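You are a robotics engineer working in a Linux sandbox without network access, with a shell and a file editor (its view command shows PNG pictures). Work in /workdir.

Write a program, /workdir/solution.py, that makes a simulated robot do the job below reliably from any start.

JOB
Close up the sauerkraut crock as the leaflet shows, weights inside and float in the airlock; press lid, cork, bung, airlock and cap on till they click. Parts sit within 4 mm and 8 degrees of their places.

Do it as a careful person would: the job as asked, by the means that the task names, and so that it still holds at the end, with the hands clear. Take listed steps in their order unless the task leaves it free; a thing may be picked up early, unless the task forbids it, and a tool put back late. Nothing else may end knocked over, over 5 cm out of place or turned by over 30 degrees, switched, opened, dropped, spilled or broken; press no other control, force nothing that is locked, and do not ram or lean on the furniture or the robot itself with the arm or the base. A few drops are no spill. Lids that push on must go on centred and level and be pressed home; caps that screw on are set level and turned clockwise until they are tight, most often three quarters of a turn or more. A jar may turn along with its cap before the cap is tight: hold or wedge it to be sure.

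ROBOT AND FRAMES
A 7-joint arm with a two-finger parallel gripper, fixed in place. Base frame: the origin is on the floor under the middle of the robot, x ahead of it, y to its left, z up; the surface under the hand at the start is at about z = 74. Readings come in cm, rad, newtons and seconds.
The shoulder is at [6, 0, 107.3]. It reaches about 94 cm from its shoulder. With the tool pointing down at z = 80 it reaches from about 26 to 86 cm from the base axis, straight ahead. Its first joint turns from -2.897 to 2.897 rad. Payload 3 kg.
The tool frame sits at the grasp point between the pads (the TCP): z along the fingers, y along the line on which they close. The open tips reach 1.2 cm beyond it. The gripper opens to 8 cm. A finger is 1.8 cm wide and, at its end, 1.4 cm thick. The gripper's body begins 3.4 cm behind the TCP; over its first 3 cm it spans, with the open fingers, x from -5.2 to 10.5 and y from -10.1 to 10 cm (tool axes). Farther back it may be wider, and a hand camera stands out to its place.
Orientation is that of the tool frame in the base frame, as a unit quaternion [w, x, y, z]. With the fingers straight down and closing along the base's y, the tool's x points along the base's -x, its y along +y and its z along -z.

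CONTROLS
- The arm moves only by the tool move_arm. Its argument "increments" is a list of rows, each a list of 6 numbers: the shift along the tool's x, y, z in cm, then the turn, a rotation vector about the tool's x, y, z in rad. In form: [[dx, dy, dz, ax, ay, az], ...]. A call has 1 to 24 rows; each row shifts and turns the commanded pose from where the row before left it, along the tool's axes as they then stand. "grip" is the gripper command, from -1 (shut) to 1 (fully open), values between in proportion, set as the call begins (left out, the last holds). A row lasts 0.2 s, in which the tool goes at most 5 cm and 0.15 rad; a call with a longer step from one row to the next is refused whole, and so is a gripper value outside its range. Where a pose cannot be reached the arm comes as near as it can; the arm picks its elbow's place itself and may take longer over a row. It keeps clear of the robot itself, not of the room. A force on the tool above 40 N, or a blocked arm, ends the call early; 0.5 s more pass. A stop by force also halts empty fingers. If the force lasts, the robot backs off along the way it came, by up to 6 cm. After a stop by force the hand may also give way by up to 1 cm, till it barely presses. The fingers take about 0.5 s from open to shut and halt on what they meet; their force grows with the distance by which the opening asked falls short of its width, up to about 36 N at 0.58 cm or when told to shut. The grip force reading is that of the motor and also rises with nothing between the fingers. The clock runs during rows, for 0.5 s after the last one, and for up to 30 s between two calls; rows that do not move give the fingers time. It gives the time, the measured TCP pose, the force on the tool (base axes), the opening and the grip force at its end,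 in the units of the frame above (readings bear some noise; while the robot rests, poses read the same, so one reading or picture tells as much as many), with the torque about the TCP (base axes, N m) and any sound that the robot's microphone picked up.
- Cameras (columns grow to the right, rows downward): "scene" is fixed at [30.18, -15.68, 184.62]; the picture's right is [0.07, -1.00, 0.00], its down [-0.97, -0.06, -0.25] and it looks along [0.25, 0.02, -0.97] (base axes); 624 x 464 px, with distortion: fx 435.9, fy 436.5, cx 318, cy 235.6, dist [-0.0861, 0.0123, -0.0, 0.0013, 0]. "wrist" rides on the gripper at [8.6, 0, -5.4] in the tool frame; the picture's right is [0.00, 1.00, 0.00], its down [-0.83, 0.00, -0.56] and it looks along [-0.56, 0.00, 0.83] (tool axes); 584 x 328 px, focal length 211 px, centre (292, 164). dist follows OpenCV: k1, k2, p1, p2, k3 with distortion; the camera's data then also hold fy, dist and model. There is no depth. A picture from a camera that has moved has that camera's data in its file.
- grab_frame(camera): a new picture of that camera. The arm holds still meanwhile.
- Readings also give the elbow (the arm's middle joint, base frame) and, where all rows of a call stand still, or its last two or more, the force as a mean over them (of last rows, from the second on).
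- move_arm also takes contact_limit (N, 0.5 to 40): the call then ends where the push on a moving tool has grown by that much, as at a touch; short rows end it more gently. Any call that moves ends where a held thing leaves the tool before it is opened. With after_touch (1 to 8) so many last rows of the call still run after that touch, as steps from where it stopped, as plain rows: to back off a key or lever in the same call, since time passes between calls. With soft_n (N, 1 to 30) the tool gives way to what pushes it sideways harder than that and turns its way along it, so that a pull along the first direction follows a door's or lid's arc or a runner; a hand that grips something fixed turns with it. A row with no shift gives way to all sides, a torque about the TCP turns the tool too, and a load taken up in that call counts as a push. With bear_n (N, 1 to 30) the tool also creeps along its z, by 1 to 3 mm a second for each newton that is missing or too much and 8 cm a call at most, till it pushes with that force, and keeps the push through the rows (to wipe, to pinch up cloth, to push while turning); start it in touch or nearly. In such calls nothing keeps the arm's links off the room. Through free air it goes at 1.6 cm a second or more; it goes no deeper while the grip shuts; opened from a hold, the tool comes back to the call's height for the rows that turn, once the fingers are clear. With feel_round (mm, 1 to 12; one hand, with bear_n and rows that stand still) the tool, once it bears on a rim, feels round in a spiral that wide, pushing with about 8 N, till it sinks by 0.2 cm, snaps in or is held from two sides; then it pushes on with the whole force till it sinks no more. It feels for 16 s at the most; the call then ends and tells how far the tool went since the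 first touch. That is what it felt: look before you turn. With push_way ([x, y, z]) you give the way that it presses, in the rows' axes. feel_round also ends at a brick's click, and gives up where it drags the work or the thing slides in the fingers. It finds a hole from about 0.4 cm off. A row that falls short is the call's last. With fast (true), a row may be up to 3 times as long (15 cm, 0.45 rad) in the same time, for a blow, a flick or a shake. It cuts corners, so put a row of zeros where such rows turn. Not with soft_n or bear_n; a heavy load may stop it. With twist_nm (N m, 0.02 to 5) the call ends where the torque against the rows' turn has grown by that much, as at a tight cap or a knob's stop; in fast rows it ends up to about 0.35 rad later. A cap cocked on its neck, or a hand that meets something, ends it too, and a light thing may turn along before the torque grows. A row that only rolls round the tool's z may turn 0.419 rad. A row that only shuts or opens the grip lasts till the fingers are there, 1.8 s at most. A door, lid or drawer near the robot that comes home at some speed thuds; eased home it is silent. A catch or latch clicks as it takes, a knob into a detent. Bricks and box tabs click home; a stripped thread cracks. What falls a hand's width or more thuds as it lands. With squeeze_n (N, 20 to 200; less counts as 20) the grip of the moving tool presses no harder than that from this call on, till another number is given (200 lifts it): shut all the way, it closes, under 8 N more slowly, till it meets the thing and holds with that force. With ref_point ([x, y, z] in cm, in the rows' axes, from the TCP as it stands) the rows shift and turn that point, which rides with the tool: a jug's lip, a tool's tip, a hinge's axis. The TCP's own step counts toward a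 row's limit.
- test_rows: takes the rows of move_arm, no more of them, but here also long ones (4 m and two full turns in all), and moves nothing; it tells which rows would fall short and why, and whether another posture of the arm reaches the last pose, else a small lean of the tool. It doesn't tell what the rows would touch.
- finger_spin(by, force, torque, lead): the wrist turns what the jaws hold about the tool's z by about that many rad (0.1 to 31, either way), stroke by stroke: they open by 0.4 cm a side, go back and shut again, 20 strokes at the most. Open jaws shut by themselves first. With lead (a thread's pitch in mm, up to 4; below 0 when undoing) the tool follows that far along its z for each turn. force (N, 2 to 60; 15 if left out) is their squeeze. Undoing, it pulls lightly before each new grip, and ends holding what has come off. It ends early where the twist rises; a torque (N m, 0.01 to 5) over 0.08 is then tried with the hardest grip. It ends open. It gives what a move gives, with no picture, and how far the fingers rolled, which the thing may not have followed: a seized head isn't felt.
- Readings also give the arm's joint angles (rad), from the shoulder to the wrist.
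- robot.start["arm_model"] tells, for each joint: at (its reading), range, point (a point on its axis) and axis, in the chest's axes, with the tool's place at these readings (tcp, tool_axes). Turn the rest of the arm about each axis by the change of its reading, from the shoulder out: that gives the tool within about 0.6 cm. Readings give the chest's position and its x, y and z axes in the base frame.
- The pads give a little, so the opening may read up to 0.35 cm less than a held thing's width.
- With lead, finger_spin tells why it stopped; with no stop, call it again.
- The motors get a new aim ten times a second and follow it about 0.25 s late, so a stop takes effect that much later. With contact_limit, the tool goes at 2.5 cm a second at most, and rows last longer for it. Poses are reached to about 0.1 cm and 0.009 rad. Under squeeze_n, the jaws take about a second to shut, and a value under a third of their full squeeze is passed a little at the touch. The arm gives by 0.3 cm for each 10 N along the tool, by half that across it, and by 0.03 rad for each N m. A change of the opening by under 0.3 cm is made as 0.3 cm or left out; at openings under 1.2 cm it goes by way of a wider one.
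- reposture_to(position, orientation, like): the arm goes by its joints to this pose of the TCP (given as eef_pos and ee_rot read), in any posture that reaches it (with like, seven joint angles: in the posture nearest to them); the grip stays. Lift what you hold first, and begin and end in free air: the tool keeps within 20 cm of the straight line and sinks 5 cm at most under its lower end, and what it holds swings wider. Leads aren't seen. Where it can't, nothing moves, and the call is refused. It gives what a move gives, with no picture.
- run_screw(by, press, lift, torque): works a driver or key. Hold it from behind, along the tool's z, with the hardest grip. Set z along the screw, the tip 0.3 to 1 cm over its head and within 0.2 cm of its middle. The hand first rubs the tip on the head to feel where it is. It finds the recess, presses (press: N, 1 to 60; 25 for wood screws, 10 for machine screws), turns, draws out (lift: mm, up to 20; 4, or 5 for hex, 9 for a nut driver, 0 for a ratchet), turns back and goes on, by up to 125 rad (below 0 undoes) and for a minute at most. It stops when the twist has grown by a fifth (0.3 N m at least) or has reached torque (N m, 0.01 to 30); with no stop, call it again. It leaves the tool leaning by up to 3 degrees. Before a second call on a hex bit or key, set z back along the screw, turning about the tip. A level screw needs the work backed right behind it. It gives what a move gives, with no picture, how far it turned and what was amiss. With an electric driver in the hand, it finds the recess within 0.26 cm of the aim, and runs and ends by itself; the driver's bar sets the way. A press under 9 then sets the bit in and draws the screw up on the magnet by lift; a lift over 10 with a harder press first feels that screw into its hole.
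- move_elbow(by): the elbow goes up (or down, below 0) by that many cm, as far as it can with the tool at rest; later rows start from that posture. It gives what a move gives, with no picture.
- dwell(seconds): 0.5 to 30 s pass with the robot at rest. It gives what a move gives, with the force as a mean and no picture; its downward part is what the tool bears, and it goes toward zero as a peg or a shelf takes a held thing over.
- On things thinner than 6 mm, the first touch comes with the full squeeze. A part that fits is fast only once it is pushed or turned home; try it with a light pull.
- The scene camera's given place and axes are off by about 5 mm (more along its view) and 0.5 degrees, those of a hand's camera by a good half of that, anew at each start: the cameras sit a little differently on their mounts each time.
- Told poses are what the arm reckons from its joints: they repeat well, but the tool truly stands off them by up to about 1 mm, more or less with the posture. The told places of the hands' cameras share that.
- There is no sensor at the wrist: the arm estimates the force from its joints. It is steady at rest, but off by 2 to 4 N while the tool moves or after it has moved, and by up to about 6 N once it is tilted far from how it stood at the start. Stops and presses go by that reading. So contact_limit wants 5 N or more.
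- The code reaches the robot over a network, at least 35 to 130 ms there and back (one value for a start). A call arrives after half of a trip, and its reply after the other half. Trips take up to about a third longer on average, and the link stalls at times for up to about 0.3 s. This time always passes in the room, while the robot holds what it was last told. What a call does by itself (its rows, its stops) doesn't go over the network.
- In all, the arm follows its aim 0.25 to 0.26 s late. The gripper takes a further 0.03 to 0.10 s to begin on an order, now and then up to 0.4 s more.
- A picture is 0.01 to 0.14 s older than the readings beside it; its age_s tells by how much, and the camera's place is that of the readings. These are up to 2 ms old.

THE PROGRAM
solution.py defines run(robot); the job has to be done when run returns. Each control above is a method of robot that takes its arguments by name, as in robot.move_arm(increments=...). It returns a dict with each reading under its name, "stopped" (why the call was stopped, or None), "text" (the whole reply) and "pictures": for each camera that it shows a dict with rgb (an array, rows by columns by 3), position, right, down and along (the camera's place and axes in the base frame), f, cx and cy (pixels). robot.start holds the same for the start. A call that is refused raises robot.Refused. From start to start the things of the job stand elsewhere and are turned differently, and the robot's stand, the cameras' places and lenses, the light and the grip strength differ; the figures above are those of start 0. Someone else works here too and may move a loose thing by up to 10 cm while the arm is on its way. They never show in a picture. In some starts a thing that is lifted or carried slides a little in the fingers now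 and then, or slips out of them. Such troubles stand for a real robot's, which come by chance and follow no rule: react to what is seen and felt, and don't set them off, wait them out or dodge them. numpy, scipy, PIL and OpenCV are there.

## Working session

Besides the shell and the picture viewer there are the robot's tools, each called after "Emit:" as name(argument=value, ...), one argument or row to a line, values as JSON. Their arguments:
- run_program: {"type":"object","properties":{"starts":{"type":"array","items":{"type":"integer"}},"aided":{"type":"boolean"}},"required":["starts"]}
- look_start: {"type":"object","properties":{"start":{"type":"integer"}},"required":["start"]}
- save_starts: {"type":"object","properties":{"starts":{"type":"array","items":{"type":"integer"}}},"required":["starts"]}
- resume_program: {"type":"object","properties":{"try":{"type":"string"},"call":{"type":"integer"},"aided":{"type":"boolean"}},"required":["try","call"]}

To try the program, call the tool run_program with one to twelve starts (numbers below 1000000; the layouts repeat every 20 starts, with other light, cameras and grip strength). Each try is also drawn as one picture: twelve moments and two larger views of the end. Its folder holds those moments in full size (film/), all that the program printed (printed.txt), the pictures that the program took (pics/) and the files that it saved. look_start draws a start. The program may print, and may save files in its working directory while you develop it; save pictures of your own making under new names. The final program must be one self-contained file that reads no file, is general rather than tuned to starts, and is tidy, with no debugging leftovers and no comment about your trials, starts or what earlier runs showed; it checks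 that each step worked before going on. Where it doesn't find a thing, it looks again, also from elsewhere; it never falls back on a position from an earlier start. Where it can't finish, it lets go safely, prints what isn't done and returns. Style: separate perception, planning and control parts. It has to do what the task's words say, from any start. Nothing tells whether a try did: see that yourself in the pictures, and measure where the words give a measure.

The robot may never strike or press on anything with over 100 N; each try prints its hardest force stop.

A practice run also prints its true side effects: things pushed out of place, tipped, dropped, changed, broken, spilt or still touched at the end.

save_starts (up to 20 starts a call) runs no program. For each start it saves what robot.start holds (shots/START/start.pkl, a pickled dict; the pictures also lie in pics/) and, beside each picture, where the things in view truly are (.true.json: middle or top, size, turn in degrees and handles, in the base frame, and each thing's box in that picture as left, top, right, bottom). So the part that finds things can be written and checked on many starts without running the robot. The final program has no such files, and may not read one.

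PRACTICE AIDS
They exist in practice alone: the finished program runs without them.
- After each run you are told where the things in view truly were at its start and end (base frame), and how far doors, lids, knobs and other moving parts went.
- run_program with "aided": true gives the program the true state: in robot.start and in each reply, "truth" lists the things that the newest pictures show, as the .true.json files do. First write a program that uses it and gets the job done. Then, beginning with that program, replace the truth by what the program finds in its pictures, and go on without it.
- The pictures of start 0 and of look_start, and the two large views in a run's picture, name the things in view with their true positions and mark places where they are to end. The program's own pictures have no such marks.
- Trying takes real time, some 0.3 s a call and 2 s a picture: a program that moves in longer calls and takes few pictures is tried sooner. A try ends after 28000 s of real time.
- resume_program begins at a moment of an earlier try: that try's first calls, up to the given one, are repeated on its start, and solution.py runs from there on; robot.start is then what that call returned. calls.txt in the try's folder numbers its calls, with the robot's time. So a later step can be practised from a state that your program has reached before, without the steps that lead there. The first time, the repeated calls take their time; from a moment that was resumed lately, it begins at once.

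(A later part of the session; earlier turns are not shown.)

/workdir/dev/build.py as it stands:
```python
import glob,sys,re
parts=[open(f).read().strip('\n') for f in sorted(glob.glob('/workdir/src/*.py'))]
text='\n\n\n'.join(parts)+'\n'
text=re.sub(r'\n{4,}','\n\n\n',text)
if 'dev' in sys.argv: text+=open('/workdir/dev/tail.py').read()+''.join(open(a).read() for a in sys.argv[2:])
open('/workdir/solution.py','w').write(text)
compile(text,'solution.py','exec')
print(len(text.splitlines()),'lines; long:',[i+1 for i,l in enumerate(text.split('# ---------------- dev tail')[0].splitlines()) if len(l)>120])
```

```bash
cd /workdir; awk '/> fit first/{p=1} p{print} /> fit second/{p=0}' runs/042_start79/trace.txt | grep -v "repo\|pic " | cut -c6-170 | sed 's/  */ /g' | sed -n 8,70p; echo; awk '/> send_home first/{p=1} p{print} /> let_go/{p=0}' runs/034_start79/trace.txt | cut -c6-130 | sed 's/  */ /g'
```

```text
 114.5 < direct_pick first weight (1s) 1.9 [-12. -90.]
 114.5 > take first weight
 116.8 . move 1 {'grip': -0.2} p [ 71.18 -43.11 90.9 ] F [1. 0. 1.] w 3.23 
 122.0 . move 6 p [ 68.64 -47.12 83.06] F [ 2. 0. -1.] w 3.23 
 123.1 < locate first weight (0s) True at [ 69.26 -48.12 75.6 ] err [ 0.06 -0.02 0. ] tilt 0.0/0 yaw -152/-152.0 sup [0.32 0.4 ] n [194, 359]
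 126.2 . move 11 {'contact_limit': 8} p [ 69.22 -47.95 77.91] F [ 1. 2. -1.] w 3.23 
 128.1 . move 6 {'contact_limit': 8} p [ 69.23 -48.12 77.09] F [ 1. -0. 0.] w 3.23 
 129.1 . move 1 {'grip': -1.0, 'squeeze_n': 200} p [ 69.21 -48.07 77.11] F [ 0. 0. -0.] w 1.19 
 130.5 . move 4 p [ 69.18 -48.07 78.6 ] F [ 1. 1. -3.] w 1.19 
 132.3 . move 5 p [ 68.75 -47.15 83.09] F [ 0. 2. -2.] w 1.19 
 133.4 . move 2 p [ 68.12 -46.75 84.06] F [ 1. 1. -2.] w 1.19 
 133.4 > insert first weight
 133.4 > line_up first weight
 134.5 < follow_load (0s) True held [-3.66 -0.02 2.33] at [ 68.18 -46.82 82.56] err [ 0.08 -0.12 -0.04] tilt 2.1/0 yaw -152/-152.0 sup 0.37
 142.1 . move 1 p [ 69.52 -15.15 91.7 ] F [ 1. 2. -2.] w 1.19 
 143.2 < follow_load (0s) True held [-3.48 0.01 1.74] at [ 69.63 -15.27 90.81] err [ 0.13 -0.17 0.61] tilt 0.2/2 yaw -135/-134.0 sup 0.42
 143.2 < locate crock (0s) True at [ 67.47 -12.92 79.95] err [-0.03 -0.02 -0.05] tilt 0.0/0 yaw -0/7.0 sup [0.72] n [338]
 144.8 . move 3 p [ 69.64 -14.93 89.3 ] F [ 0. 1. -2.] w 1.19 
 145.9 < follow_load (0s) True held [-3.5 0.01 1.68] at [ 69.75 -15.08 88.35] err [ 0.15 -0.18 0.55] tilt 1.6/2 yaw -135/-135.0 sup 0.41
 145.9 < locate crock (0s) True at [ 67.46 -12.92 79.95] err [-0.04 -0.02 -0.05] tilt 0.0/0 yaw -0/7.0 sup [0.68] n [375]
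 145.9 < line_up first weight (1s) -2.3561944901923444 left 5.99
 145.9 > feel_for_hole first weight
 147.6 . move 3 p [ 69.5 -14.96 88.68] F [ 2. 0. -1.] w 1.19 
 152.6 . move 21 {'contact_limit': 6} p [ 69.6 -15.03 86.98] F [ 1. 1. -3.] w 1.19 
 152.6 < note_touch (0s) [ 0.06 -0.06 3.57] rim 5.10 True
 152.6 AIM [ 69.54 -14.97 83.41]
 152.6 > send_home first weight
 157.2 . move 18 {'contact_limit': 7} p [ 69.58 -15.03 84.72] F [1. 1. 0.] w 1.16 STOP in row 18: the force on the tool changed by 
 158.7 . move 13 {'contact_limit': 7} p [ 69.58 -15.04 84.71] F [0. 1. 2.] w 1.16 STOP in row 5: the force on the tool changed by a 
 160.3 . move 13 {'contact_limit': 7} p [ 69.57 -15.03 84.71] F [1. 2. 2.] w 1.16 STOP in row 5: the force on the tool changed by a 
 160.3 MISS [ 0.03 -0.06 1.3 ]
 162.9 . move 10 p [ 69.56 -14.99 89.42] F [ 1. 1. -2.] w 1.16 
 163.9 . move 2 p [ 69.54 -15.05 92.11] F [ 0. -0. -3.] w 1.16 
 163.9 > watch_crock
 171.9 < locate crock (0s) True at [ 67.43 -12.89 79.94] err [-0.07 0.01 -0.06] tilt 0.0/0 yaw -0/7.0 sup [0.66] n [377]
 171.9 > line_up first weight
 173.3 < follow_load (0s) True held [-3.62 0.01 2.39] at [ 69.79 -13.27 90.69] err [-0.21 0.03 0.49] tilt 1.8/3 yaw 78/78.0 sup 0.45
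 176.3 . move 2 p [ 65.31 -10.8 91.56] F [ 0. 1. -3.] w 1.16 
 177.4 < follow_load (0s) True held [-3.62 0.01 2.39] at [ 65.19 -10.69 90.02] err [-0.11 0.11 0.52] tilt 0.4/5 yaw 45/45.0 sup 0.50
 177.4 < locate crock (0s) True at [ 67.41 -12.9 79.94] err [-0.09 -0. -0.06] tilt 0.0/0 yaw -0/7.0 sup [0.78] n [341]
 178.8 . move 2 p [ 65.26 -10.78 89.84] F [ 1. 1. -1.] w 1.16 
 179.9 < follow_load (0s) True held [-3.61 -0.01 2.47] at [ 65.16 -10.7 88.29] err [-0.14 0.1 0.49] tilt 0.5/4 yaw 44/45.0 sup 0.48
 179.9 < locate crock (0s) True at [ 67.41 -12.89 79.94] err [-0.09 0.01 -0.06] tilt 0.0/0 yaw -0/7.0 sup [0.76] n [394]
 179.9 < line_up first weight (1s) 0.7853981633974505 left 5.82
 179.9 > feel_for_hole first weight
 181.5 . move 3 p [ 65.34 -10.79 89.38] F [ 1. 1. -2.] w 1.16 
 186.8 . move 23 {'contact_limit': 6} p [ 65.25 -10.64 87.59] F [-0. 1. -2.] w 1.16 
 186.8 < note_touch (0s) [-0.05 0.12 3.57] rim 5.10 True
 186.8 AIM [ 65.3 -10.76 84.02]
 186.8 > send_home first weight
 191.0 . move 18 {'contact_limit': 7} p [ 65.38 -10.79 84.97] F [ 0. 1. -2.] w 1.16 
 192.0 . move 2 {'contact_limit': 7} p [ 65.31 -10.71 84.78] F [-0. 2. -0.] w 1.16 
 193.3 . move 3 {'contact_limit': 7} p [ 65.38 -10.75 84.72] F [-1. 2. 5.] w 1.16 
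 194.7 . move 9 {'contact_limit': 7} p [ 65.35 -10.76 84.7 ] F [-0. 0. 0.] w 1.16 STOP in row 4: the force on the tool changed by a 
 196.1 . move 9 {'contact_limit': 7} p [ 65.35 -10.78 84.69] F [-2. 1. -0.] w 1.16 STOP in row 4: the force on the tool changed by a 
 196.1 MISS [ 0.05 -0.02 0.67]
 196.1 < insert first weight (2s) None left 0.68
 196.1 > let_go first weight
 197.6 . move 1 {'grip': -0.48} p [ 65.32 -10.78 84.74] F [ 1. 1. -2.] w 2.08 
 199.4 . move 6 p [ 65.3 -10.77 88.65] F [ 0. 1. -1.] w 2.08 
 200.3 . move 1 p [ 65.23 -10.77 91.02] F [ 0. 1. -0.] w 2.08 
 200.3 > secure first weight
 200.3 > inspect first weight

 161.1 > send_home first weight
 166.7 . move 24 {'contact_limit': 7} p [ 69.56 -15. 84.22] F [-0. 1. 0.] w 1.19 STOP in row 24: the force on the 
 168.2 . move 7 {'contact_limit': 7} p [ 69.52 -15.02 84.22] F [0. 1. 0.] w 1.19 STOP in row 4: the force on the tool 
 168.2 < insert first weight (1s) None left 0.38
 168.2 > let_go first weight
```

```bash
cd /workdir && ls src dev && wc -l src/*.py && grep -n "def follow_load" -A60 src/*.py | head -120
```

```text
dev:
a.py
b.py
build.py
cal1.pkl
cal1.py
chk.py
ck.py
ck2.py
ck3.py
ck4.py
col0.py
col1.py
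colours.pkl
common.py
cork0.py
data.py
det0.py
det1.py
det2.py
dimfit.pkl
dims.py
e1.py
e2.py
e3.py
e4.py
e5.py
ed.py
ex1.py
ex2.py
ex3.py
ex4.py
ex5.py
ex6.py
ex7.py
ex8.py
f1.py
fault.py
final_040.py
fing0.py
fing1.py
fit0.py
fitdims.py
fitdims2.py
gt.pkl
hand0.py
held.py
hidden.py
inhand.py
leaf0.py
leaf1.py
lib0.py
low.py
low2.py
m1.py
m230.py
meas.py
mkcork.py
mkexp.py
p1.py
p2.py
p3.py
p4.py
pics.py
plan0.py
plan1.py
plan2.py
plan3.py
r1.py
table0.pkl
table1.pkl
table10.pkl
table11.pkl
table12.pkl
table13.pkl
table14.pkl
table15.pkl
table16.pkl
table17.pkl
table18.pkl
table19.pkl
table2.pkl
table3.pkl
table4.pkl
table5.pkl
table6.pkl
table7.pkl
table8.pkl
table9.pkl
tail.py
three.py
top0.py
tr
v.py
v1.py
v2.py
v3.py
v4.py
v5.py
v6.py
v7.py
v8.py
wst.py
x4lib.py
yaw.py
z1.py

src:
00_head.py
10_shapes.py
15_parts.py
17_hand.py
20_view.py
25_fit.py
30_find.py
35_scene.py
40_kin.py
42_grasps.py
45_plan.py
47_hole.py
50_arm.py
60_job.py
   107 src/00_head.py
   162 src/10_shapes.py
   160 src/15_parts.py
    42 src/17_hand.py
   158 src/20_view.py
   120 src/25_fit.py
   160 src/30_find.py
   134 src/35_scene.py
    91 src/40_kin.py
   116 src/42_grasps.py
   327 src/45_plan.py
    34 src/47_hole.py
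   111 src/50_arm.py
   411 src/60_job.py
  2133 total
src/35_scene.py:108:    def follow_load(self, view):
src/35_scene.py-109-        """Corrects the pose of the part in the hand, which may have slid out along its axis or, if it is held
src/35_scene.py-110-        from the side, across it; tells whether the view shows it so. No slide is sought along the line of
src/35_scene.py-111-        sight, since none would show."""
src/35_scene.py-112-        thing, axes, others = self.load.moved(view.tool), view.tool[:3, :3], self.others()
src/35_scene.py-113-        along = thing.pose[:3, 2]
src/35_scene.py-114-        out = along if abs(axes[:, 2] @ along) > 0.66 else unit(axes[:, 2] - along * (axes[:, 2] @ along))
src/35_scene.py-115-        slid = scan(thing, [view], others, 0.9, 0, np.c_[out, 0 * X, Z])
src/35_scene.py-116-        spread = BY_THE_HEAD if thing.kind == "cork" else IN_HAND
src/35_scene.py-117-        kept, slid = (refine(each, [view], others, spread, axes) for each in (thing, slid))
src/35_scene.py-118-        thing = max(kept, likelier(kept, slid, [view], others),
src/35_scene.py-119-                    key=lambda each: own_support(each, view, others, self.things["crock"]))
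src/35_scene.py-120-        self.load = thing.moved(inv(view.tool))
src/35_scene.py-121-        return support(thing, [view], others) > 0.1
src/35_scene.py-122-
src/35_scene.py-123-    def locate_on_seat(self, name, views):
src/35_scene.py-124-        """Corrects the pose of a part that was let go in its place, if the views show it there."""
src/35_scene.py-125-        known, others = self.things[name], self.others(name)
src/35_scene.py-126-        sunk = known.moved(pose((self.seat(name)[2, 3] - known.pose[2, 3]) * Z))
src/35_scene.py-127-        thing = refine(known, views, others, ON_SEAT)
src/35_scene.py-128-        for guess in (known, sunk):
src/35_scene.py-129-            found = refine(scan(guess, views, others, 0.6, 0.15 * known.has_heading), views, others, ON_SEAT)
src/35_scene.py-130-            thing = likelier(thing, found, views, others)
src/35_scene.py-131-        if support(thing, views, others) < 0.8 * FAIR_SUPPORT[thing.kind]:
src/35_scene.py-132-            return False
src/35_scene.py-133-        self.things[name] = thing
src/35_scene.py-134-        return True
```

```bash
cd /workdir && cat src/60_job.py
```

```text
# ======================================================================================
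# The job
# ======================================================================================

ATTEMPTS = 10
TOUCHES, CORK_TOUCHES = 12, 4
PRESS_FORCE = 30
LAST_STOPS = (1.0, 0.7, 0.45)  # heights over a seat at which the hand takes out its sideways drift

# Camera stations round the shoulder: distance, azimuth in degrees, height over the table, pitch.
FIRST_ROUND = ([(46, azimuth, 39, -0.45) for azimuth in (40, 62, 84)]
               + [(63, azimuth, 39, -0.2) for azimuth in range(88, -50, -19)]
               + [(46, azimuth, 39, -0.45) for azimuth in (-38, -12, 14)])
SECOND_ROUND = ([(36, azimuth, 34, -0.55) for azimuth in range(-45, 100, 24)]
                + [(54, azimuth, 30, -0.45) for azimuth in range(92, -55, -18)]
                + [(70, azimuth, 36, -0.1) for azimuth in range(-40, 95, 15)])


class Job:
    """The leaflet's steps, each checked before the next begins."""

    def __init__(self, robot):
        self.arm, self.kin = Arm(robot), Kinematics(robot.start)
        self.scene = Scene(self.kin.shoulder)
        self.planner = Planner(self.kin, self.arm.camera, self.scene)
        self.scene.things["scene camera"] = Thing("camera", pose(robot.start["pictures"]["scene"]["position"]))
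        rgb = robot.start["pictures"]["wrist"]["rgb"]
        self.first_view = View(self.arm.camera, self.arm.tool, self.arm.opening, rgb)
        self.part = self.taken = None

    # ---- getting about and looking

    def go_to(self, posture):
        for q in self.planner.route(self.arm.posture, posture, self.arm.opening):
            if not self.arm.swing(self.kin.tool_at(q), q):
                raise Setback("the arm met something on its way")

    def rise(self):
        """Lifts the hand to where it passes over the things."""
        self.arm.move(self.planner.raised(self.arm.tool, self.scene.load))

    def tour(self, stations, views):
        """Adds a view from each station that lies safely over the table as far as it is known."""
        for out, azimuth, height, pitch in stations:
            posture = self.planner.station(out, azimuth * DEG, height, pitch, self.arm.opening)
            if posture is not None:
                self.go_to(posture)
                views.append(self.arm.look())
                self.scene.map_table(views)
        return views

    def survey(self):
        """Calibrates the camera, and finds the table and the things on it."""
        self.scene.map_table([self.first_view])
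        self.arm.open(1.5)
        views = self.tour(FIRST_ROUND, [self.first_view])
        calibrate(self.arm.camera, views)
        self.scene.search(SEARCH_ORDER, views)
        missing = [name for name in SEARCH_ORDER if name not in self.scene.things]
        if missing:
            self.scene.search(missing, self.tour(SECOND_ROUND, views))
        if "crock" not in self.scene.things:
            raise Impasse("the crock is nowhere to be seen")

    def views_of(self, name, thing, distances):
        """Looks at a thing from one side after another, and yields the views so far."""
        views = []
        for distance in distances:
            postures = (self.planner.viewpoint(name, thing, distance + farther, self.arm.opening, self.arm.posture,
                                               [view.eye for view in views]) for farther in (0, 8, 16))
            posture = next((each for each in postures if each is not None), None)
            if posture is not None:
                self.go_to(posture)
                views.append(self.arm.look())
                yield views

    def watch_crock(self):
        for views in self.views_of("crock", self.scene.things["crock"], (20, 30, 34, 38)):
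            if self.scene.locate("crock", views[-1:]) or (len(views) > 1 and self.scene.trace_crock(views[-1:])):
                return
        raise Setback("the crock is not to be seen")

    def seek(self, name, last_seen):
        """Finds a part again: round where it was last seen, then all over the table."""
        self.scene.things.pop(name, None)
        views = []
        for views in self.views_of(name, last_seen, (32, 32, 32) if last_seen else ()):
            self.scene.search([name], views, last_seen.middle)
            if name in self.scene.things:
                return
        for stations in (FIRST_ROUND, SECOND_ROUND):
            self.rise()
            self.scene.search([name], self.tour(stations, views))
            if name in self.scene.things:
                return
        raise Impasse(f"the {name} is nowhere to be seen")

    def watch(self, name):
        """A close view that bears out a part's pose, and those of the things round it."""
        doubted = []
        for _ in range(5):
            if name not in self.scene.things:
                self.seek(name, None)
            thing = self.scene.things[name]
            for views in self.views_of(name, thing, (24, 20)):
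                if self.scene.locate(name, views[-1:]):
                    self.check_neighbours(name, views[-1])
                    return views[-1]
            if any(norm(thing.middle - earlier.middle) < 2 for earlier in doubted):
                self.scene.mirages.append(thing)
            doubted.append(thing)
            self.seek(name, thing)
        raise Setback("it is not where it seemed to be")

    def check_neighbours(self, name, view):
        """Follows the things beside a part that are no longer where they were."""
        for other, thing in list(self.scene.things.items()):
            near = norm((thing.middle - self.scene.things[name].middle)[:2]) < 28
            if (other in SEARCH_ORDER and other != name and near
                    and view.share_shown(thing, self.scene.others(other)) > 0.8
                    and support(thing, [view], self.scene.others(other)) < 0.5 * FAIR_SUPPORT[thing.kind]):
                if other == "crock":
                    self.scene.trace_crock([view])
                elif not self.scene.locate(other, [view]):
                    self.scene.search([other], [view], thing.middle)

    # ---- taking parts

    def take(self, name, pick, view):
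        """Grasps and lifts a part that the view has shown."""
        arm, scene, planned = self.arm, self.scene, self.scene.things[name]
        arm.open(pick.grasp.opening)
        self.go_to(pick.way.posture)
        if not arm.move(pick.way.hover, 1.5):
            raise Setback("the hand met something over it")
        close = arm.look()
        if close.share_shown(planned, scene.others(name)) > 0.3 and not scene.locate(name, [view, close], 0.5):
            raise Setback("it has moved")
        correction = scene.things[name].pose @ inv(planned.pose)
        if angle_between(scene.things[name].pose[:3, 2], planned.pose[:3, 2]) > 0.3:
            raise Setback("it lies the other way round")
        goal = correction @ pick.way.goal
        arm.move(between(goal, correction @ pick.way.hover, 0.12), 0.5, contact_limit=8)
        arm.move(goal, 0.15, contact_limit=8)
        if apart(arm.tool, goal)[0] > 0.6:
            arm.move(correction @ pick.way.hover, 1.0)
            raise Setback("the fingers could not get to it")
        arm.grasp(gently=name in SMALL)
        if not -0.7 < arm.opening - pick.grasp.width < (0.5 if pick.grasp.style else 2.5):
            arm.open(pick.grasp.opening)
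            arm.move(correction @ pick.way.hover, 1.0)
            raise Setback("the fingers missed it")
        held = inv(arm.tool) @ goal @ pick.grasp.held
        scene.load = Thing(kind_of(name), shifted(held, (pick.grasp.held[1, 3] - held[1, 3]) * Y))
        self.taken = scene.things.pop(name)
        arm.shift(1.5 * Z, 0.4)
        arm.move(shifted(pick.way.hover, max(arm.tool[2, 3] - pick.way.hover[2, 3], 0) * Z), 1.0)
        arm.move(self.planner.carrying(arm.tool, arm.opening), 1.0)

    def let_go(self, name, opening):
        """Opens the jaws and draws them up and off the part."""
        self.scene.things[name], self.scene.load = self.scene.load.moved(self.arm.tool), None
        self.arm.open(opening)
        self.arm.back_off()
        self.rise()

    def lay_down(self, name, way, opening):
        self.go_to(self.planner.lowest(way.posture, apply(way.hover, self.scene.load.middle), self.arm.opening))
        self.arm.move(way.hover, 1.5)
        self.arm.touch_down(2.3)
        self.let_go(name, opening)
        self.scene.things[name] = self.scene.things[name].at_rest(TABLE)

    def park(self, name, view, picks):
        """Moves a part to a free spot within easy reach."""
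        plan = self.planner.parking(name, picks)
        if plan is None:
            raise Setback("the hand can't get at it")
        pick, way = plan
        self.take(name, pick, view)
        self.lay_down(name, way, pick.grasp.opening)

    def roll(self, name, way, end):
        """Rolls a lying part a little way with the fingertips."""
        self.arm.open(0.0)
        self.go_to(way.posture)
        self.arm.move(way.hover, 1.0)
        self.arm.move(way.goal, 0.15, contact_limit=12)
        self.arm.move(end, 0.25, contact_limit=20)
        self.arm.back_off()
        self.rise()
        self.scene.things[name] = self.scene.things[name].moved(pose((end - way.goal)[:3, 3] / 2))

    def size_up(self, name):
        """A close view of a part and the picks for it. One that is hard to reach is first rolled nearer."""
        for rolled in range(6):
            view = self.watch(name)
            picks = self.planner.picks(name, self.scene.things[name], self.arm.posture)
            is_in_reach = picks and picks[0].cost < 5 + rolled
            stroke = None if is_in_reach else self.planner.stroke(name, self.arm.posture)
            if stroke is None:
                return view, picks
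            self.roll(name, *stroke)
        raise Setback("it doesn't roll nearer")

    def fetch(self, name):
        """Takes a part in a grip in which it can be fitted, by way of a better spot if need be."""
        for parked in range(3):
            view, picks = self.size_up(name)
            direct = self.planner.direct_pick(name, picks)
            if direct and (parked or direct.cost < picks[0].cost + 5):
                return self.take(name, direct, view)
            self.park(name, view, picks)
        raise Setback("it can't be gripped as it has to be fitted")

    # ---- fitting parts

    def look_at_load(self):
        view = self.arm.look()
        if not self.scene.follow_load(view):
            raise Setback("it has turned in the fingers")
        return view

    def line_up(self, name):
        """Brings the part in the hand to just over its rim; tells how it is turned on its seat."""
        arm, scene = self.arm, self.scene
        for _ in range(3):
            self.look_at_load()
            way, spin = self.planner.fitting(name, scene.load, arm.opening, arm.posture)
            if not np.isfinite(way.cost):
                raise Setback("the hand can't bring it to its place in this grip")
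            sight = Sight(arm.camera, way.hover, arm.opening)
            blind = len(seen_edges(scene.things["crock"], sight, [scene.load.moved(way.hover)])[0]) < 80
            if blind:
                self.watch_crock()
            self.go_to(way.posture)
            for height in (entry_depth(name) + 2.5, entry_depth(name) + 0.8):
                arm.move(self.hand_over_seat(name, spin, height), 1.0)
                view = self.look_at_load()
                if not blind and not scene.locate("crock", [view], 0.4):
                    self.rise()
                    self.watch_crock()
                    break
            else:
                return spin
        raise Setback("the crock can't be made out from over its place")

    def hand_over_seat(self, name, spin, height):
        return shifted(self.scene.seat(name, spin), (FALLS.get(name, 0.0) + height) * Z) @ inv(self.scene.load.pose)

    def height_left(self, name):
        """How far the part in the hand still has to go down."""
        foot = self.scene.load.moved(self.arm.tool).pose
        return foot[2, 3] - self.scene.seat(name)[2, 3] - FALLS.get(name, 0.0)

    def feel_for_hole(self, name, spin):
        """Lowers the part in the hand gently, at one spot after another, till it goes in. Gives the hand's
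        pose for the part on its seat under that spot, or None."""
        arm, seat = self.arm, self.hand_over_seat(name, spin, 0.0)
        hole = Hole(*FUNNELS[kind_of(name)], entry_depth(name))
        if name in CLICKS:
            arm.grasp()
        for _ in range(CORK_TOUCHES if name == "cork" else TOUCHES):
            aim = shifted(seat, hole.likeliest())
            arm.move(shifted(aim, (hole.rim + 0.25) * Z), 0.2)
            arm.move(shifted(aim, max(hole.rim - 1.5, 0.0 if name in FALLS else -0.5) * Z), 0.08, contact_limit=6)
            if hole.note_touch(arm.tool[:3, 3] - seat[:3, 3]) or arm.has_clicked:
                return aim
            arm.shift((hole.rim + 0.25 - hole.touches[-1][2]) * Z, 0.3)
        return None

    def send_home(self, name, aim):
        """Takes a part that has entered its hole the rest of the way; tells whether it may be let go.
        The cork turns over in the pads when it is pushed, so the fingertips press it afterwards."""
        if name in CLICKS:
            if name != "cork":
                self.arm.press(PRESS_FORCE)
            return True
        for height in () if name in FALLS else LAST_STOPS:
            if not self.arm.move(shifted(aim, height * Z), 0.15, contact_limit=7):
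                break
        self.arm.touch_down(self.height_left(name) + (0.0 if name in FALLS else 0.6))
        return self.height_left(name) < 0.9

    def insert(self, name):
        """Puts the part in the hand in its place. Each miss turns the cork a little, so it is soon taken anew."""
        for _ in range(1 if name == "cork" else 3):
            aim = self.feel_for_hole(name, self.line_up(name))
            if aim is not None and self.send_home(name, aim):
                return
            self.arm.shift((entry_depth(name) + 1 - self.height_left(name)) * Z, 0.5)
            self.rise()
            self.watch_crock()
        raise Setback("it doesn't go in")

    def thumb_press(self, name):
        """Presses a part that sits loose in its place with the fingertips."""
        opening = {"lid": 2.0, "airlock": 1.6}.get(name, 0.0)
        way = self.planner.thumb_press(name, opening, self.arm.posture)
        if np.isfinite(way.cost):
            self.arm.open(opening)
            self.go_to(way.posture)
            self.arm.move(way.hover, 1.0)
            if self.arm.touch_down(2.5):
                self.arm.press(PRESS_FORCE)
            self.arm.back_off()
            self.rise()

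    def inspect(self, name, has_fallen=False):
        """Looks at a part that was let go or has fallen over its place, and finds it again if it isn't there."""
        scene, seen = self.scene, False
        for views in self.views_of(name, scene.things[name], (18, 22)):
            if name != "lid":
                scene.locate("crock", views)
            seen = scene.locate_on_seat(name, views)
            if name == "float" or (seen and has_fallen and name not in CLICKS):
                seen = stands_out(scene.things[name], views[-1], scene.others(name), scene.things["crock"])
            if seen and scene.is_placed(name, 1.0, 1 + (name in FALLS)):
                return
        if not seen and not self.arm.has_clicked:
            self.seek(name, scene.things[name].at_rest(TABLE))

    def secure(self, name):
        """Whether a part is in its place, and has clicked if it should; presses on it if need be."""
        self.inspect(name)
        if name not in CLICKS:
            return self.scene.is_placed(name, 0.7, 1 + (name in FALLS))
        for _ in range(2):
            if not self.arm.has_clicked and self.scene.is_placed(name, 1.0, 3):
                self.thumb_press(name)
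                self.inspect(name)
        return self.arm.has_clicked

    def fit(self, name):
        """One step of the leaflet."""
        for again in range(3):
            if again or not self.scene.is_placed(name, 1.0):
                self.fetch(name)
                self.insert(name)
                self.let_go(name, self.arm.opening + SLACK)
                self.scene.things[name] = self.scene.things[name].moved(pose(-FALLS.get(name, 0.0) * Z))
            if self.secure(name):
                self.arm.has_clicked = False
                return self.scene.note_fitted(name)
            print(f"The {name} doesn't sit right.")
        raise Setback("it won't sit in its place")

    def clear_way(self, name):
        self.park(name, *self.size_up(name))

    # ---- setbacks

    def recover(self, name):
        """Lays down what the hand still holds, or finds what has fallen from it."""
        arm, scene = self.arm, self.scene
        if scene.load and arm.holds:
            self.rise()
            for way, _ in self.planner.lay_downs(name, scene.load, self.taken, arm.opening + SLACK, arm.posture):
                return self.lay_down(name, way, arm.opening + SLACK)
            raise Impasse(f"there is no room to lay the {name} down")
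        if scene.load:
            fallen = scene.things[name] = scene.load.moved(arm.tool)
            scene.load = None
            self.rise()
            if norm((fallen.middle - scene.things["crock"].middle)[:2]) < 8:
                scene.things[name] = Thing(fallen.kind, scene.nearest_seat(name))
                self.inspect(name, has_fallen=True)
            else:
                self.seek(name, fallen.at_rest(TABLE))
        self.rise()

    def persist(self, step, name):
        """Does a step with a part, anew after each setback; tells whether it was done."""
        self.part = name
        for again in range(ATTEMPTS):
            try:
                if again:
                    self.recover(name)
                step(name)
                return True
            except Setback as setback:
                print(f"The {name}: {setback}.")
        return False

    def give_up(self):
        """Leaves the hand empty and clear of things."""
        with contextlib.suppress(Setback, Impasse):
            self.recover(self.part)
        with contextlib.suppress(Setback):
            if self.scene.load:
                self.arm.touch_down(self.arm.tool[2, 3] - TABLE)
                self.let_go(self.part, self.arm.opening + SLACK)

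    def run(self):
        names = list(SEATS)
        try:
            self.survey()
            for index, name in enumerate(names):
                for later in names[index + 1:] if name in CLICKS else ():
                    if later in self.scene.things and self.planner.gets_harder(later, self.arm.posture):
                        self.persist(self.clear_way, later)
                if not self.persist(self.fit, name):
                    raise Impasse(f"the {name} could not be fitted")
            print("The crock is closed.")
        except (Setback, Impasse) as reason:
            self.give_up()
            print(f"Stopped: {reason}. Not fitted: {', '.join(names[len(self.scene.fitted):])}.")


def run(robot):
    Job(robot).run()
```

```bash
cd /workdir && python dev/build.py && wc -l solution.py && python -m py_compile solution.py && tail -5 solution.py && grep -nE "truth|open\(|pickle|np\.save|imwrite|start [0-9]|TODO|debug" solution.py | head -20; python -m pyflakes solution.py 2>&1 | head; diff solution.py dev/final_040.py
```

```text
2139 lines; long: []
2139 solution.py
            print(f"Stopped: {reason}. Not fitted: {', '.join(names[len(self.scene.fitted):])}.")


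def run(robot):
    Job(robot).run()
1688:    def open(self, width):
1783:        self.arm.open(1.5)
1860:        arm.open(pick.grasp.opening)
1878:            arm.open(pick.grasp.opening)
1891:        self.arm.open(opening)
1913:        self.arm.open(0.0)
2029:            self.arm.open(opening)
python3.13: No module named pyflakes
87a88,92
> def turn_onto(a, b):
>     """The smallest rotation that takes direction a to direction b."""
>     return rot(unit(np.cross(a, b)) * angle_between(a, b))
> 
> 
1736d1740
< LAST_STOPS = (1.0, 0.7, 0.45)  # heights over a seat at which the hand takes out its sideways drift
1974c1978
<         raise Setback("the crock can't be made out from over its place")
---
>         raise Setback("the crock doesn't stay put")
1985,1986c1989
<         """Lowers the part in the hand gently, at one spot after another, till it goes in. Gives the hand's
<         pose for the part on its seat under that spot, or None."""
---
>         """Lowers the part in the hand gently, at one spot after another, till it goes in; tells whether it did."""
1996c1999
<                 return aim
---
>                 return True
1998c2001
<         return None
---
>         return False
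2000c2003
<     def send_home(self, name, aim):
---
>     def send_home(self, name):
2007,2009d2009
<         for height in () if name in FALLS else LAST_STOPS:
<             if not self.arm.move(shifted(aim, height * Z), 0.15, contact_limit=7):
<                 break
2016,2017c2016
<             aim = self.feel_for_hole(name, self.line_up(name))
<             if aim is not None and self.send_home(name, aim):
---
>             if self.feel_for_hole(name, self.line_up(name)) and self.send_home(name):
```

Emit:
run_program(
  starts=[236,237,238,239,240,241,242,243,244,245,246,247],
)

```text
start 236: the program ran to its end; ended at 583 s after 430 calls; force stops 0; side effects: none; picture: runs/043_start236/film.png
truly, at the start (base frame, cm): sauerkraut crock middle [64.8, -10.2, 80.0], turned -91.0 degrees; cabbage plate middle [57.0, -27.9, 76.1], turned -79.0 degrees; crock weight middle [63.3, -45.8, 75.6], turned 39.0 degrees; crock weight middle [72.8, -31.6, 75.6], turned -75.0 degrees; airlock float middle [64.4, 37.8, 75.5], turned -76.0 degrees; crock lid middle [71.3, 7.6, 75.8], turned 2.0 degrees; cork middle [57.1, 6.4, 74.9], turned 178.0 degrees; rubber bung middle [58.9, 33.1, 75.5], turned -103.0 degrees; airlock middle [83.9, 19.7, 75.8], turned 87.0 degrees; airlock cap middle [43.0, 5.5, 74.6], turned -144.0 degrees
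truly, at the end (base frame, cm): sauerkraut crock middle [64.8, -10.2, 80.0], turned -91.0 degrees; airlock float middle [64.8, -10.5, 94.1], turned -122.0 degrees; crock lid middle [64.8, -10.2, 87.0], turned -135.0 degrees; cork middle [61.3, -13.6, 88.4], turned -152.0 degrees; rubber bung middle [64.8, -10.2, 88.8], turned -149.0 degrees; airlock middle [64.8, -10.2, 92.5], turned -69.0 degrees; airlock cap middle [64.8, -10.2, 96.3], turned -159.0 degrees; leaflet middle [92.5, -31.3, 87.3], turned -83.0 degrees
The float: it has moved.
The crock is closed.

start 237: the program ran to its end; ended at 624 s after 438 calls; force stops 0; side effects: none; picture: runs/043_start237/film.png
truly, at the start (base frame, cm): sauerkraut crock middle [59.8, -1.3, 80.0], turned 107.0 degrees; cabbage plate middle [62.3, -40.4, 76.1], turned 136.0 degrees; crock weight middle [76.6, -38.8, 75.6], turned -90.0 degrees; crock weight middle [71.4, -22.7, 75.6], turned -89.0 degrees; airlock float middle [83.1, -0.2, 75.5], turned -128.0 degrees; crock lid middle [51.8, 36.9, 75.8], turned 23.0 degrees; cork middle [44.7, 11.4, 74.9], turned 101.0 degrees; rubber bung middle [65.6, 25.9, 75.5], turned -94.0 degrees; airlock middle [78.5, -9.9, 75.8], turned 42.0 degrees; airlock cap middle [84.9, 8.7, 74.6], turned 57.0 degrees
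truly, at the end (base frame, cm): sauerkraut crock middle [59.8, -1.3, 80.0], turned 107.0 degrees; crock lid middle [59.8, -1.3, 87.0], turned 120.0 degrees; cork middle [57.3, 2.9, 88.4], turned 138.0 degrees; airlock cap middle [59.8, -1.3, 96.3], turned 44.0 degrees; airlock stand middle [72.0, 26.0, 75.3], turned -90.0 degrees
The lid: it has moved.
The crock is closed.

start 238: the program ran to its end; ended at 538 s after 388 calls; force stops 0; side effects: none; picture: runs/043_start238/film.png
truly, at the start (base frame, cm): sauerkraut crock middle [64.7, -5.0, 80.0], turned 88.0 degrees; cabbage plate middle [43.0, -1.3, 76.1], turned -56.0 degrees; crock weight middle [67.7, -40.9, 75.6], turned -74.0 degrees; crock weight middle [41.7, -22.1, 75.6], turned -153.0 degrees; airlock float middle [56.9, 31.3, 75.5], turned 51.0 degrees; crock lid middle [79.4, 14.1, 75.8], turned -95.0 degrees; cork middle [60.1, 43.7, 74.9], turned 124.0 degrees; rubber bung middle [58.0, 24.4, 75.5], turned 51.0 degrees; airlock middle [42.0, 32.5, 75.8], turned -140.0 degrees; airlock cap middle [76.4, 42.5, 74.6], turned 144.0 degrees
truly, at the end (base frame, cm): sauerkraut crock middle [64.7, -5.0, 80.0], turned 88.0 degrees; crock lid middle [64.7, -5.0, 87.0], turned -135.0 degrees; cork middle [61.3, -8.4, 88.4], turned -87.0 degrees; airlock middle [64.7, -5.0, 92.5], turned 117.0 degrees; airlock cap middle [64.7, -5.0, 96.3], turned 100.0 degrees; leaflet middle [93.9, -19.0, 87.3], turned -91.0 degrees; airlock stand middle [72.0, 31.0, 75.3], turned -90.0 degrees
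The crock is closed.

start 239: the program ran to its end; ended at 701 s after 441 calls; force stops 0; side effects: none; picture: runs/043_start239/film.png
truly, at the start (base frame, cm): sauerkraut crock middle [67.5, -12.9, 80.0], turned 7.0 degrees; cabbage plate middle [50.8, -35.0, 76.1], turned 75.0 degrees; crock weight middle [69.2, -48.1, 75.6], turned -152.0 degrees; crock weight middle [51.7, -18.3, 75.6], turned -104.0 degrees; airlock float middle [46.1, 5.6, 75.5], turned 18.0 degrees; crock lid middle [84.0, 17.4, 75.8], turned -88.0 degrees; cork middle [55.1, -4.9, 74.9], turned -74.0 degrees; rubber bung middle [36.7, 19.0, 75.5], turned -2.0 degrees; airlock middle [64.7, -0.8, 75.8], turned -94.0 degrees; airlock cap middle [80.7, 34.6, 74.6], turned 172.0 degrees
truly, at the end (base frame, cm): sauerkraut crock middle [67.5, -12.9, 80.0], turned 7.0 degrees; crock lid middle [67.5, -12.9, 87.0], turned -179.0 degrees; cork middle [62.6, -13.0, 88.4], turned -146.0 degrees; rubber bung middle [67.5, -12.9, 88.8], turned -43.0 degrees; airlock middle [67.5, -12.9, 92.5], turned 95.0 degrees; airlock cap middle [67.5, -12.9, 96.3], turned 127.0 degrees; leaflet middle [93.2, -16.6, 87.3], turned -91.0 degrees
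The airlock: it has moved.
The crock is closed.

start 240: the program ran to its end; ended at 542 s after 389 calls; force stops 0; side effects: none; picture: runs/043_start240/film.png
truly, at the start (base frame, cm): sauerkraut crock middle [44.9, -11.8, 80.0], turned -174.0 degrees; cabbage plate middle [66.7, -22.7, 76.1], turned -179.0 degrees; crock weight middle [53.0, -42.1, 75.6], turned 24.0 degrees; crock weight middle [84.9, -1.8, 75.6], turned -61.0 degrees; airlock float middle [63.8, 32.9, 75.5], turned 179.0 degrees; crock lid middle [66.4, 7.0, 75.8], turned -91.0 degrees; cork middle [78.4, 15.8, 74.9], turned -17.0 degrees; rubber bung middle [54.0, 11.8, 75.5], turned 134.0 degrees; airlock middle [91.8, 13.9, 75.8], turned 124.0 degrees; airlock cap middle [44.5, 10.3, 74.6], turned 118.0 degrees
truly, at the end (base frame, cm): crock lid middle [44.9, -11.8, 87.0], turned 165.0 degrees; cork middle [40.1, -10.6, 88.4], turned -135.0 degrees; airlock cap middle [44.9, -11.8, 96.3], turned 74.0 degrees
The crock is closed.

start 241: the program ran to its end; ended at 782 s after 501 calls; force stops 1, the hardest at 49 N; side effects: none; picture: runs/043_start241/film.png
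truly, at the start (base frame, cm): sauerkraut crock middle [46.3, 53.5, 80.0], turned -45.0 degrees; cabbage plate middle [40.7, 34.9, 76.1], turned 125.0 degrees; crock weight middle [65.4, 22.3, 75.6], turned -64.0 degrees; crock weight middle [63.4, 43.5, 75.6], turned -67.0 degrees; airlock float middle [14.7, 45.1, 75.5], turned 94.0 degrees; crock lid middle [27.6, 47.5, 75.8], turned 135.0 degrees; cork middle [1.8, 69.2, 74.9], turned -88.0 degrees; rubber bung middle [3.9, 57.4, 75.5], turned 133.0 degrees; airlock middle [58.4, 71.0, 75.8], turned 32.0 degrees; airlock cap middle [11.0, 83.9, 74.6], turned -19.0 degrees
truly, at the end (base frame, cm): sauerkraut crock middle [46.3, 53.5, 80.0], turned -45.0 degrees; crock lid middle [46.3, 53.5, 87.0], turned 179.0 degrees; cork middle [41.4, 53.5, 88.4], turned 180.0 degrees; rubber bung middle [46.3, 53.5, 88.8], turned 73.0 degrees; airlock middle [46.3, 53.5, 92.5], turned 149.0 degrees; airlock cap middle [46.3, 53.5, 96.3], turned -51.0 degrees
The cork: it doesn't go in.
The crock is closed.

start 242: the program ran to its end; ended at 517 s after 381 calls; force stops 0; side effects: none; picture: runs/043_start242/film.png
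truly, at the start (base frame, cm): sauerkraut crock middle [56.5, -5.4, 80.0], turned 98.0 degrees; cabbage plate middle [49.0, -26.0, 76.1], turned -153.0 degrees; crock weight middle [69.5, -35.2, 75.6], turned -38.0 degrees; crock weight middle [75.5, -12.1, 75.6], turned 107.0 degrees; airlock float middle [75.0, 24.6, 75.5], turned 104.0 degrees; crock lid middle [60.8, 14.4, 75.8], turned -163.0 degrees; cork middle [62.4, 32.0, 74.9], turned -156.0 degrees; rubber bung middle [74.4, 9.3, 75.5], turned 70.0 degrees; airlock middle [57.3, 40.9, 75.8], turned -72.0 degrees; airlock cap middle [46.3, 18.9, 74.6], turned 32.0 degrees; airlock stand middle [72.0, 31.0, 75.3], turned -90.0 degrees
truly, at the end (base frame, cm): sauerkraut crock middle [56.5, -5.4, 80.0], turned 98.0 degrees; crock lid middle [56.5, -5.4, 87.0], turned 165.0 degrees; cork middle [51.7, -4.1, 88.4], turned 122.0 degrees; airlock cap middle [56.5, -5.4, 96.3], turned -17.0 degrees
The crock is closed.

start 243: the program ran to its end; ended at 592 s after 408 calls; force stops 0; side effects: none; picture: runs/043_start243/film.png
truly, at the start (base frame, cm): sauerkraut crock middle [64.9, -4.7, 80.0], turned -103.0 degrees; cabbage plate middle [45.2, -16.3, 76.1], turned -35.0 degrees; crock weight middle [71.2, -40.2, 75.6], turned 173.0 degrees; crock weight middle [72.3, -27.9, 75.6], turned -82.0 degrees; airlock float middle [51.2, 9.8, 75.5], turned -71.0 degrees; crock lid middle [66.6, 14.5, 75.8], turned -98.0 degrees; cork middle [47.8, 20.2, 74.9], turned -163.0 degrees; rubber bung middle [88.5, 20.1, 75.5], turned -149.0 degrees; airlock middle [55.6, 31.9, 75.8], turned -16.0 degrees; airlock cap middle [74.1, 42.1, 74.6], turned -132.0 degrees
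truly, at the end (base frame, cm): sauerkraut crock middle [64.9, -4.7, 80.0], turned -103.0 degrees; crock lid middle [64.9, -4.7, 87.0], turned -165.0 degrees; cork middle [60.2, -6.0, 88.4], turned 149.0 degrees; rubber bung middle [64.9, -4.7, 88.8], turned 60.0 degrees; airlock middle [64.9, -4.7, 92.5], turned 111.0 degrees; airlock cap middle [64.9, -4.7, 96.3], turned 173.0 degrees; leaflet middle [90.9, -23.1, 87.3], turned -84.0 degrees
The lid: it slipped out of the fingers.
The crock is closed.

start 244: the program ran to its end; ended at 620 s after 445 calls; force stops 0; side effects: none; picture: runs/043_start244/film.png
truly, at the start (base frame, cm): sauerkraut crock middle [53.4, 1.2, 80.0], turned 7.0 degrees; cabbage plate middle [53.7, -17.5, 76.1], turned -118.0 degrees; crock weight middle [65.8, -36.9, 75.6], turned 174.0 degrees; crock weight middle [74.1, -11.7, 75.6], turned -114.0 degrees; airlock float middle [76.1, 9.6, 75.5], turned -93.0 degrees; crock lid middle [63.9, 27.1, 75.8], turned -89.0 degrees; cork middle [67.8, 9.8, 74.9], turned 23.0 degrees; rubber bung middle [44.0, 40.8, 75.5], turned -19.0 degrees; airlock middle [42.9, 15.2, 75.8], turned -178.0 degrees; airlock cap middle [59.0, 48.4, 74.6], turned -179.0 degrees
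truly, at the end (base frame, cm): sauerkraut crock middle [53.4, 1.2, 80.0], turned 7.0 degrees; crock lid middle [53.4, 1.2, 87.0], turned -150.0 degrees; cork middle [49.2, -1.3, 88.4], turned -82.0 degrees; airlock middle [53.4, 1.2, 92.5], turned 129.0 degrees; airlock cap middle [53.4, 1.2, 96.3], turned 128.0 degrees
The lid: it slipped out of the fingers.
The crock is closed.

start 245: the program ran to its end; ended at 555 s after 387 calls; force stops 0; side effects: none; picture: runs/043_start245/film.png
truly, at the start (base frame, cm): sauerkraut crock middle [56.2, -3.6, 80.0], turned -90.0 degrees; cabbage plate middle [51.9, -26.6, 76.1], turned 76.0 degrees; crock weight middle [60.0, -43.1, 75.6], turned -152.0 degrees; crock weight middle [70.8, -17.9, 75.6], turned 84.0 degrees; airlock float middle [63.4, 32.2, 75.5], turned 156.0 degrees; crock lid middle [59.9, 17.6, 75.8], turned -92.0 degrees; cork middle [45.9, 37.3, 74.9], turned 175.0 degrees; rubber bung middle [46.4, 21.2, 75.5], turned 66.0 degrees; airlock middle [74.9, 3.5, 75.8], turned 26.0 degrees; airlock cap middle [72.6, 46.6, 74.6], turned 28.0 degrees
truly, at the end (base frame, cm): crock lid middle [56.2, -3.6, 87.0], turned -136.0 degrees; cork middle [52.7, -7.0, 88.4], turned -86.0 degrees; airlock cap middle [56.2, -3.6, 96.3], turned -3.0 degrees
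The crock is closed.

start 246: the program ran to its end; ended at 556 s after 391 calls; force stops 0; side effects: none; picture: runs/043_start246/film.png
truly, at the start (base frame, cm): sauerkraut crock middle [55.4, 39.2, 80.0], turned -40.0 degrees; cabbage plate middle [62.5, 13.1, 76.1], turned -29.0 degrees; crock weight middle [90.0, 11.3, 75.6], turned -128.0 degrees; crock weight middle [83.3, 28.7, 75.6], turned -97.0 degrees; airlock float middle [47.7, 53.4, 75.5], turned -53.0 degrees; crock lid middle [11.1, 55.8, 75.8], turned -88.0 degrees; cork middle [46.7, 59.3, 74.9], turned 74.0 degrees; rubber bung middle [30.6, 47.5, 75.5], turned -21.0 degrees; airlock middle [38.8, 56.4, 75.8], turned 74.0 degrees; airlock cap middle [31.7, 65.7, 74.6], turned 34.0 degrees
truly, at the end (base frame, cm): sauerkraut crock middle [55.4, 39.2, 80.0], turned -40.0 degrees; airlock float middle [55.5, 38.9, 94.1], turned -70.0 degrees; crock lid middle [55.4, 39.2, 87.0], turned -179.0 degrees; cork middle [50.5, 39.1, 88.4], turned 136.0 degrees; rubber bung middle [55.4, 39.2, 88.8], turned -50.0 degrees; airlock middle [55.4, 39.2, 92.5], turned -53.0 degrees; airlock cap middle [55.4, 39.2, 96.3], turned 6.0 degrees; leaflet middle [89.5, 52.0, 87.3], turned -39.0 degrees
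The crock is closed.

start 247: the program ran to its end; ended at 629 s after 458 calls; force stops 0; side effects: none; picture: runs/043_start247/film.png
truly, at the start (base frame, cm): sauerkraut crock middle [70.4, 10.7, 80.0], turned 89.0 degrees; cabbage plate middle [47.9, -11.6, 76.1], turned 96.0 degrees; crock weight middle [56.9, -34.8, 75.6], turned -61.0 degrees; crock weight middle [72.5, -14.8, 75.6], turned -129.0 degrees; airlock float middle [53.5, 43.4, 75.5], turned -61.0 degrees; crock lid middle [44.6, 22.0, 75.8], turned 102.0 degrees; cork middle [49.5, 0.7, 74.9], turned -46.0 degrees; rubber bung middle [63.7, 38.1, 75.5], turned -122.0 degrees; airlock middle [74.3, 42.6, 78.0], turned 84.0 degrees; airlock cap middle [74.7, 24.2, 74.6], turned 113.0 degrees
truly, at the end (base frame, cm): sauerkraut crock middle [70.4, 10.7, 80.0], turned 89.0 degrees; crock lid middle [70.4, 10.7, 87.0], turned -112.0 degrees; cork middle [68.5, 6.1, 88.4], turned 176.0 degrees; rubber bung middle [70.4, 10.7, 88.8], turned -144.0 degrees; airlock middle [70.4, 10.7, 92.5], turned 63.0 degrees; airlock cap middle [70.4, 10.7, 96.3], turned 121.0 degrees; leaflet middle [92.3, -20.4, 87.3], turned -91.0 degrees
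The plate: it has moved.
The cork: it slipped out of the fingers.
The crock is closed.
```

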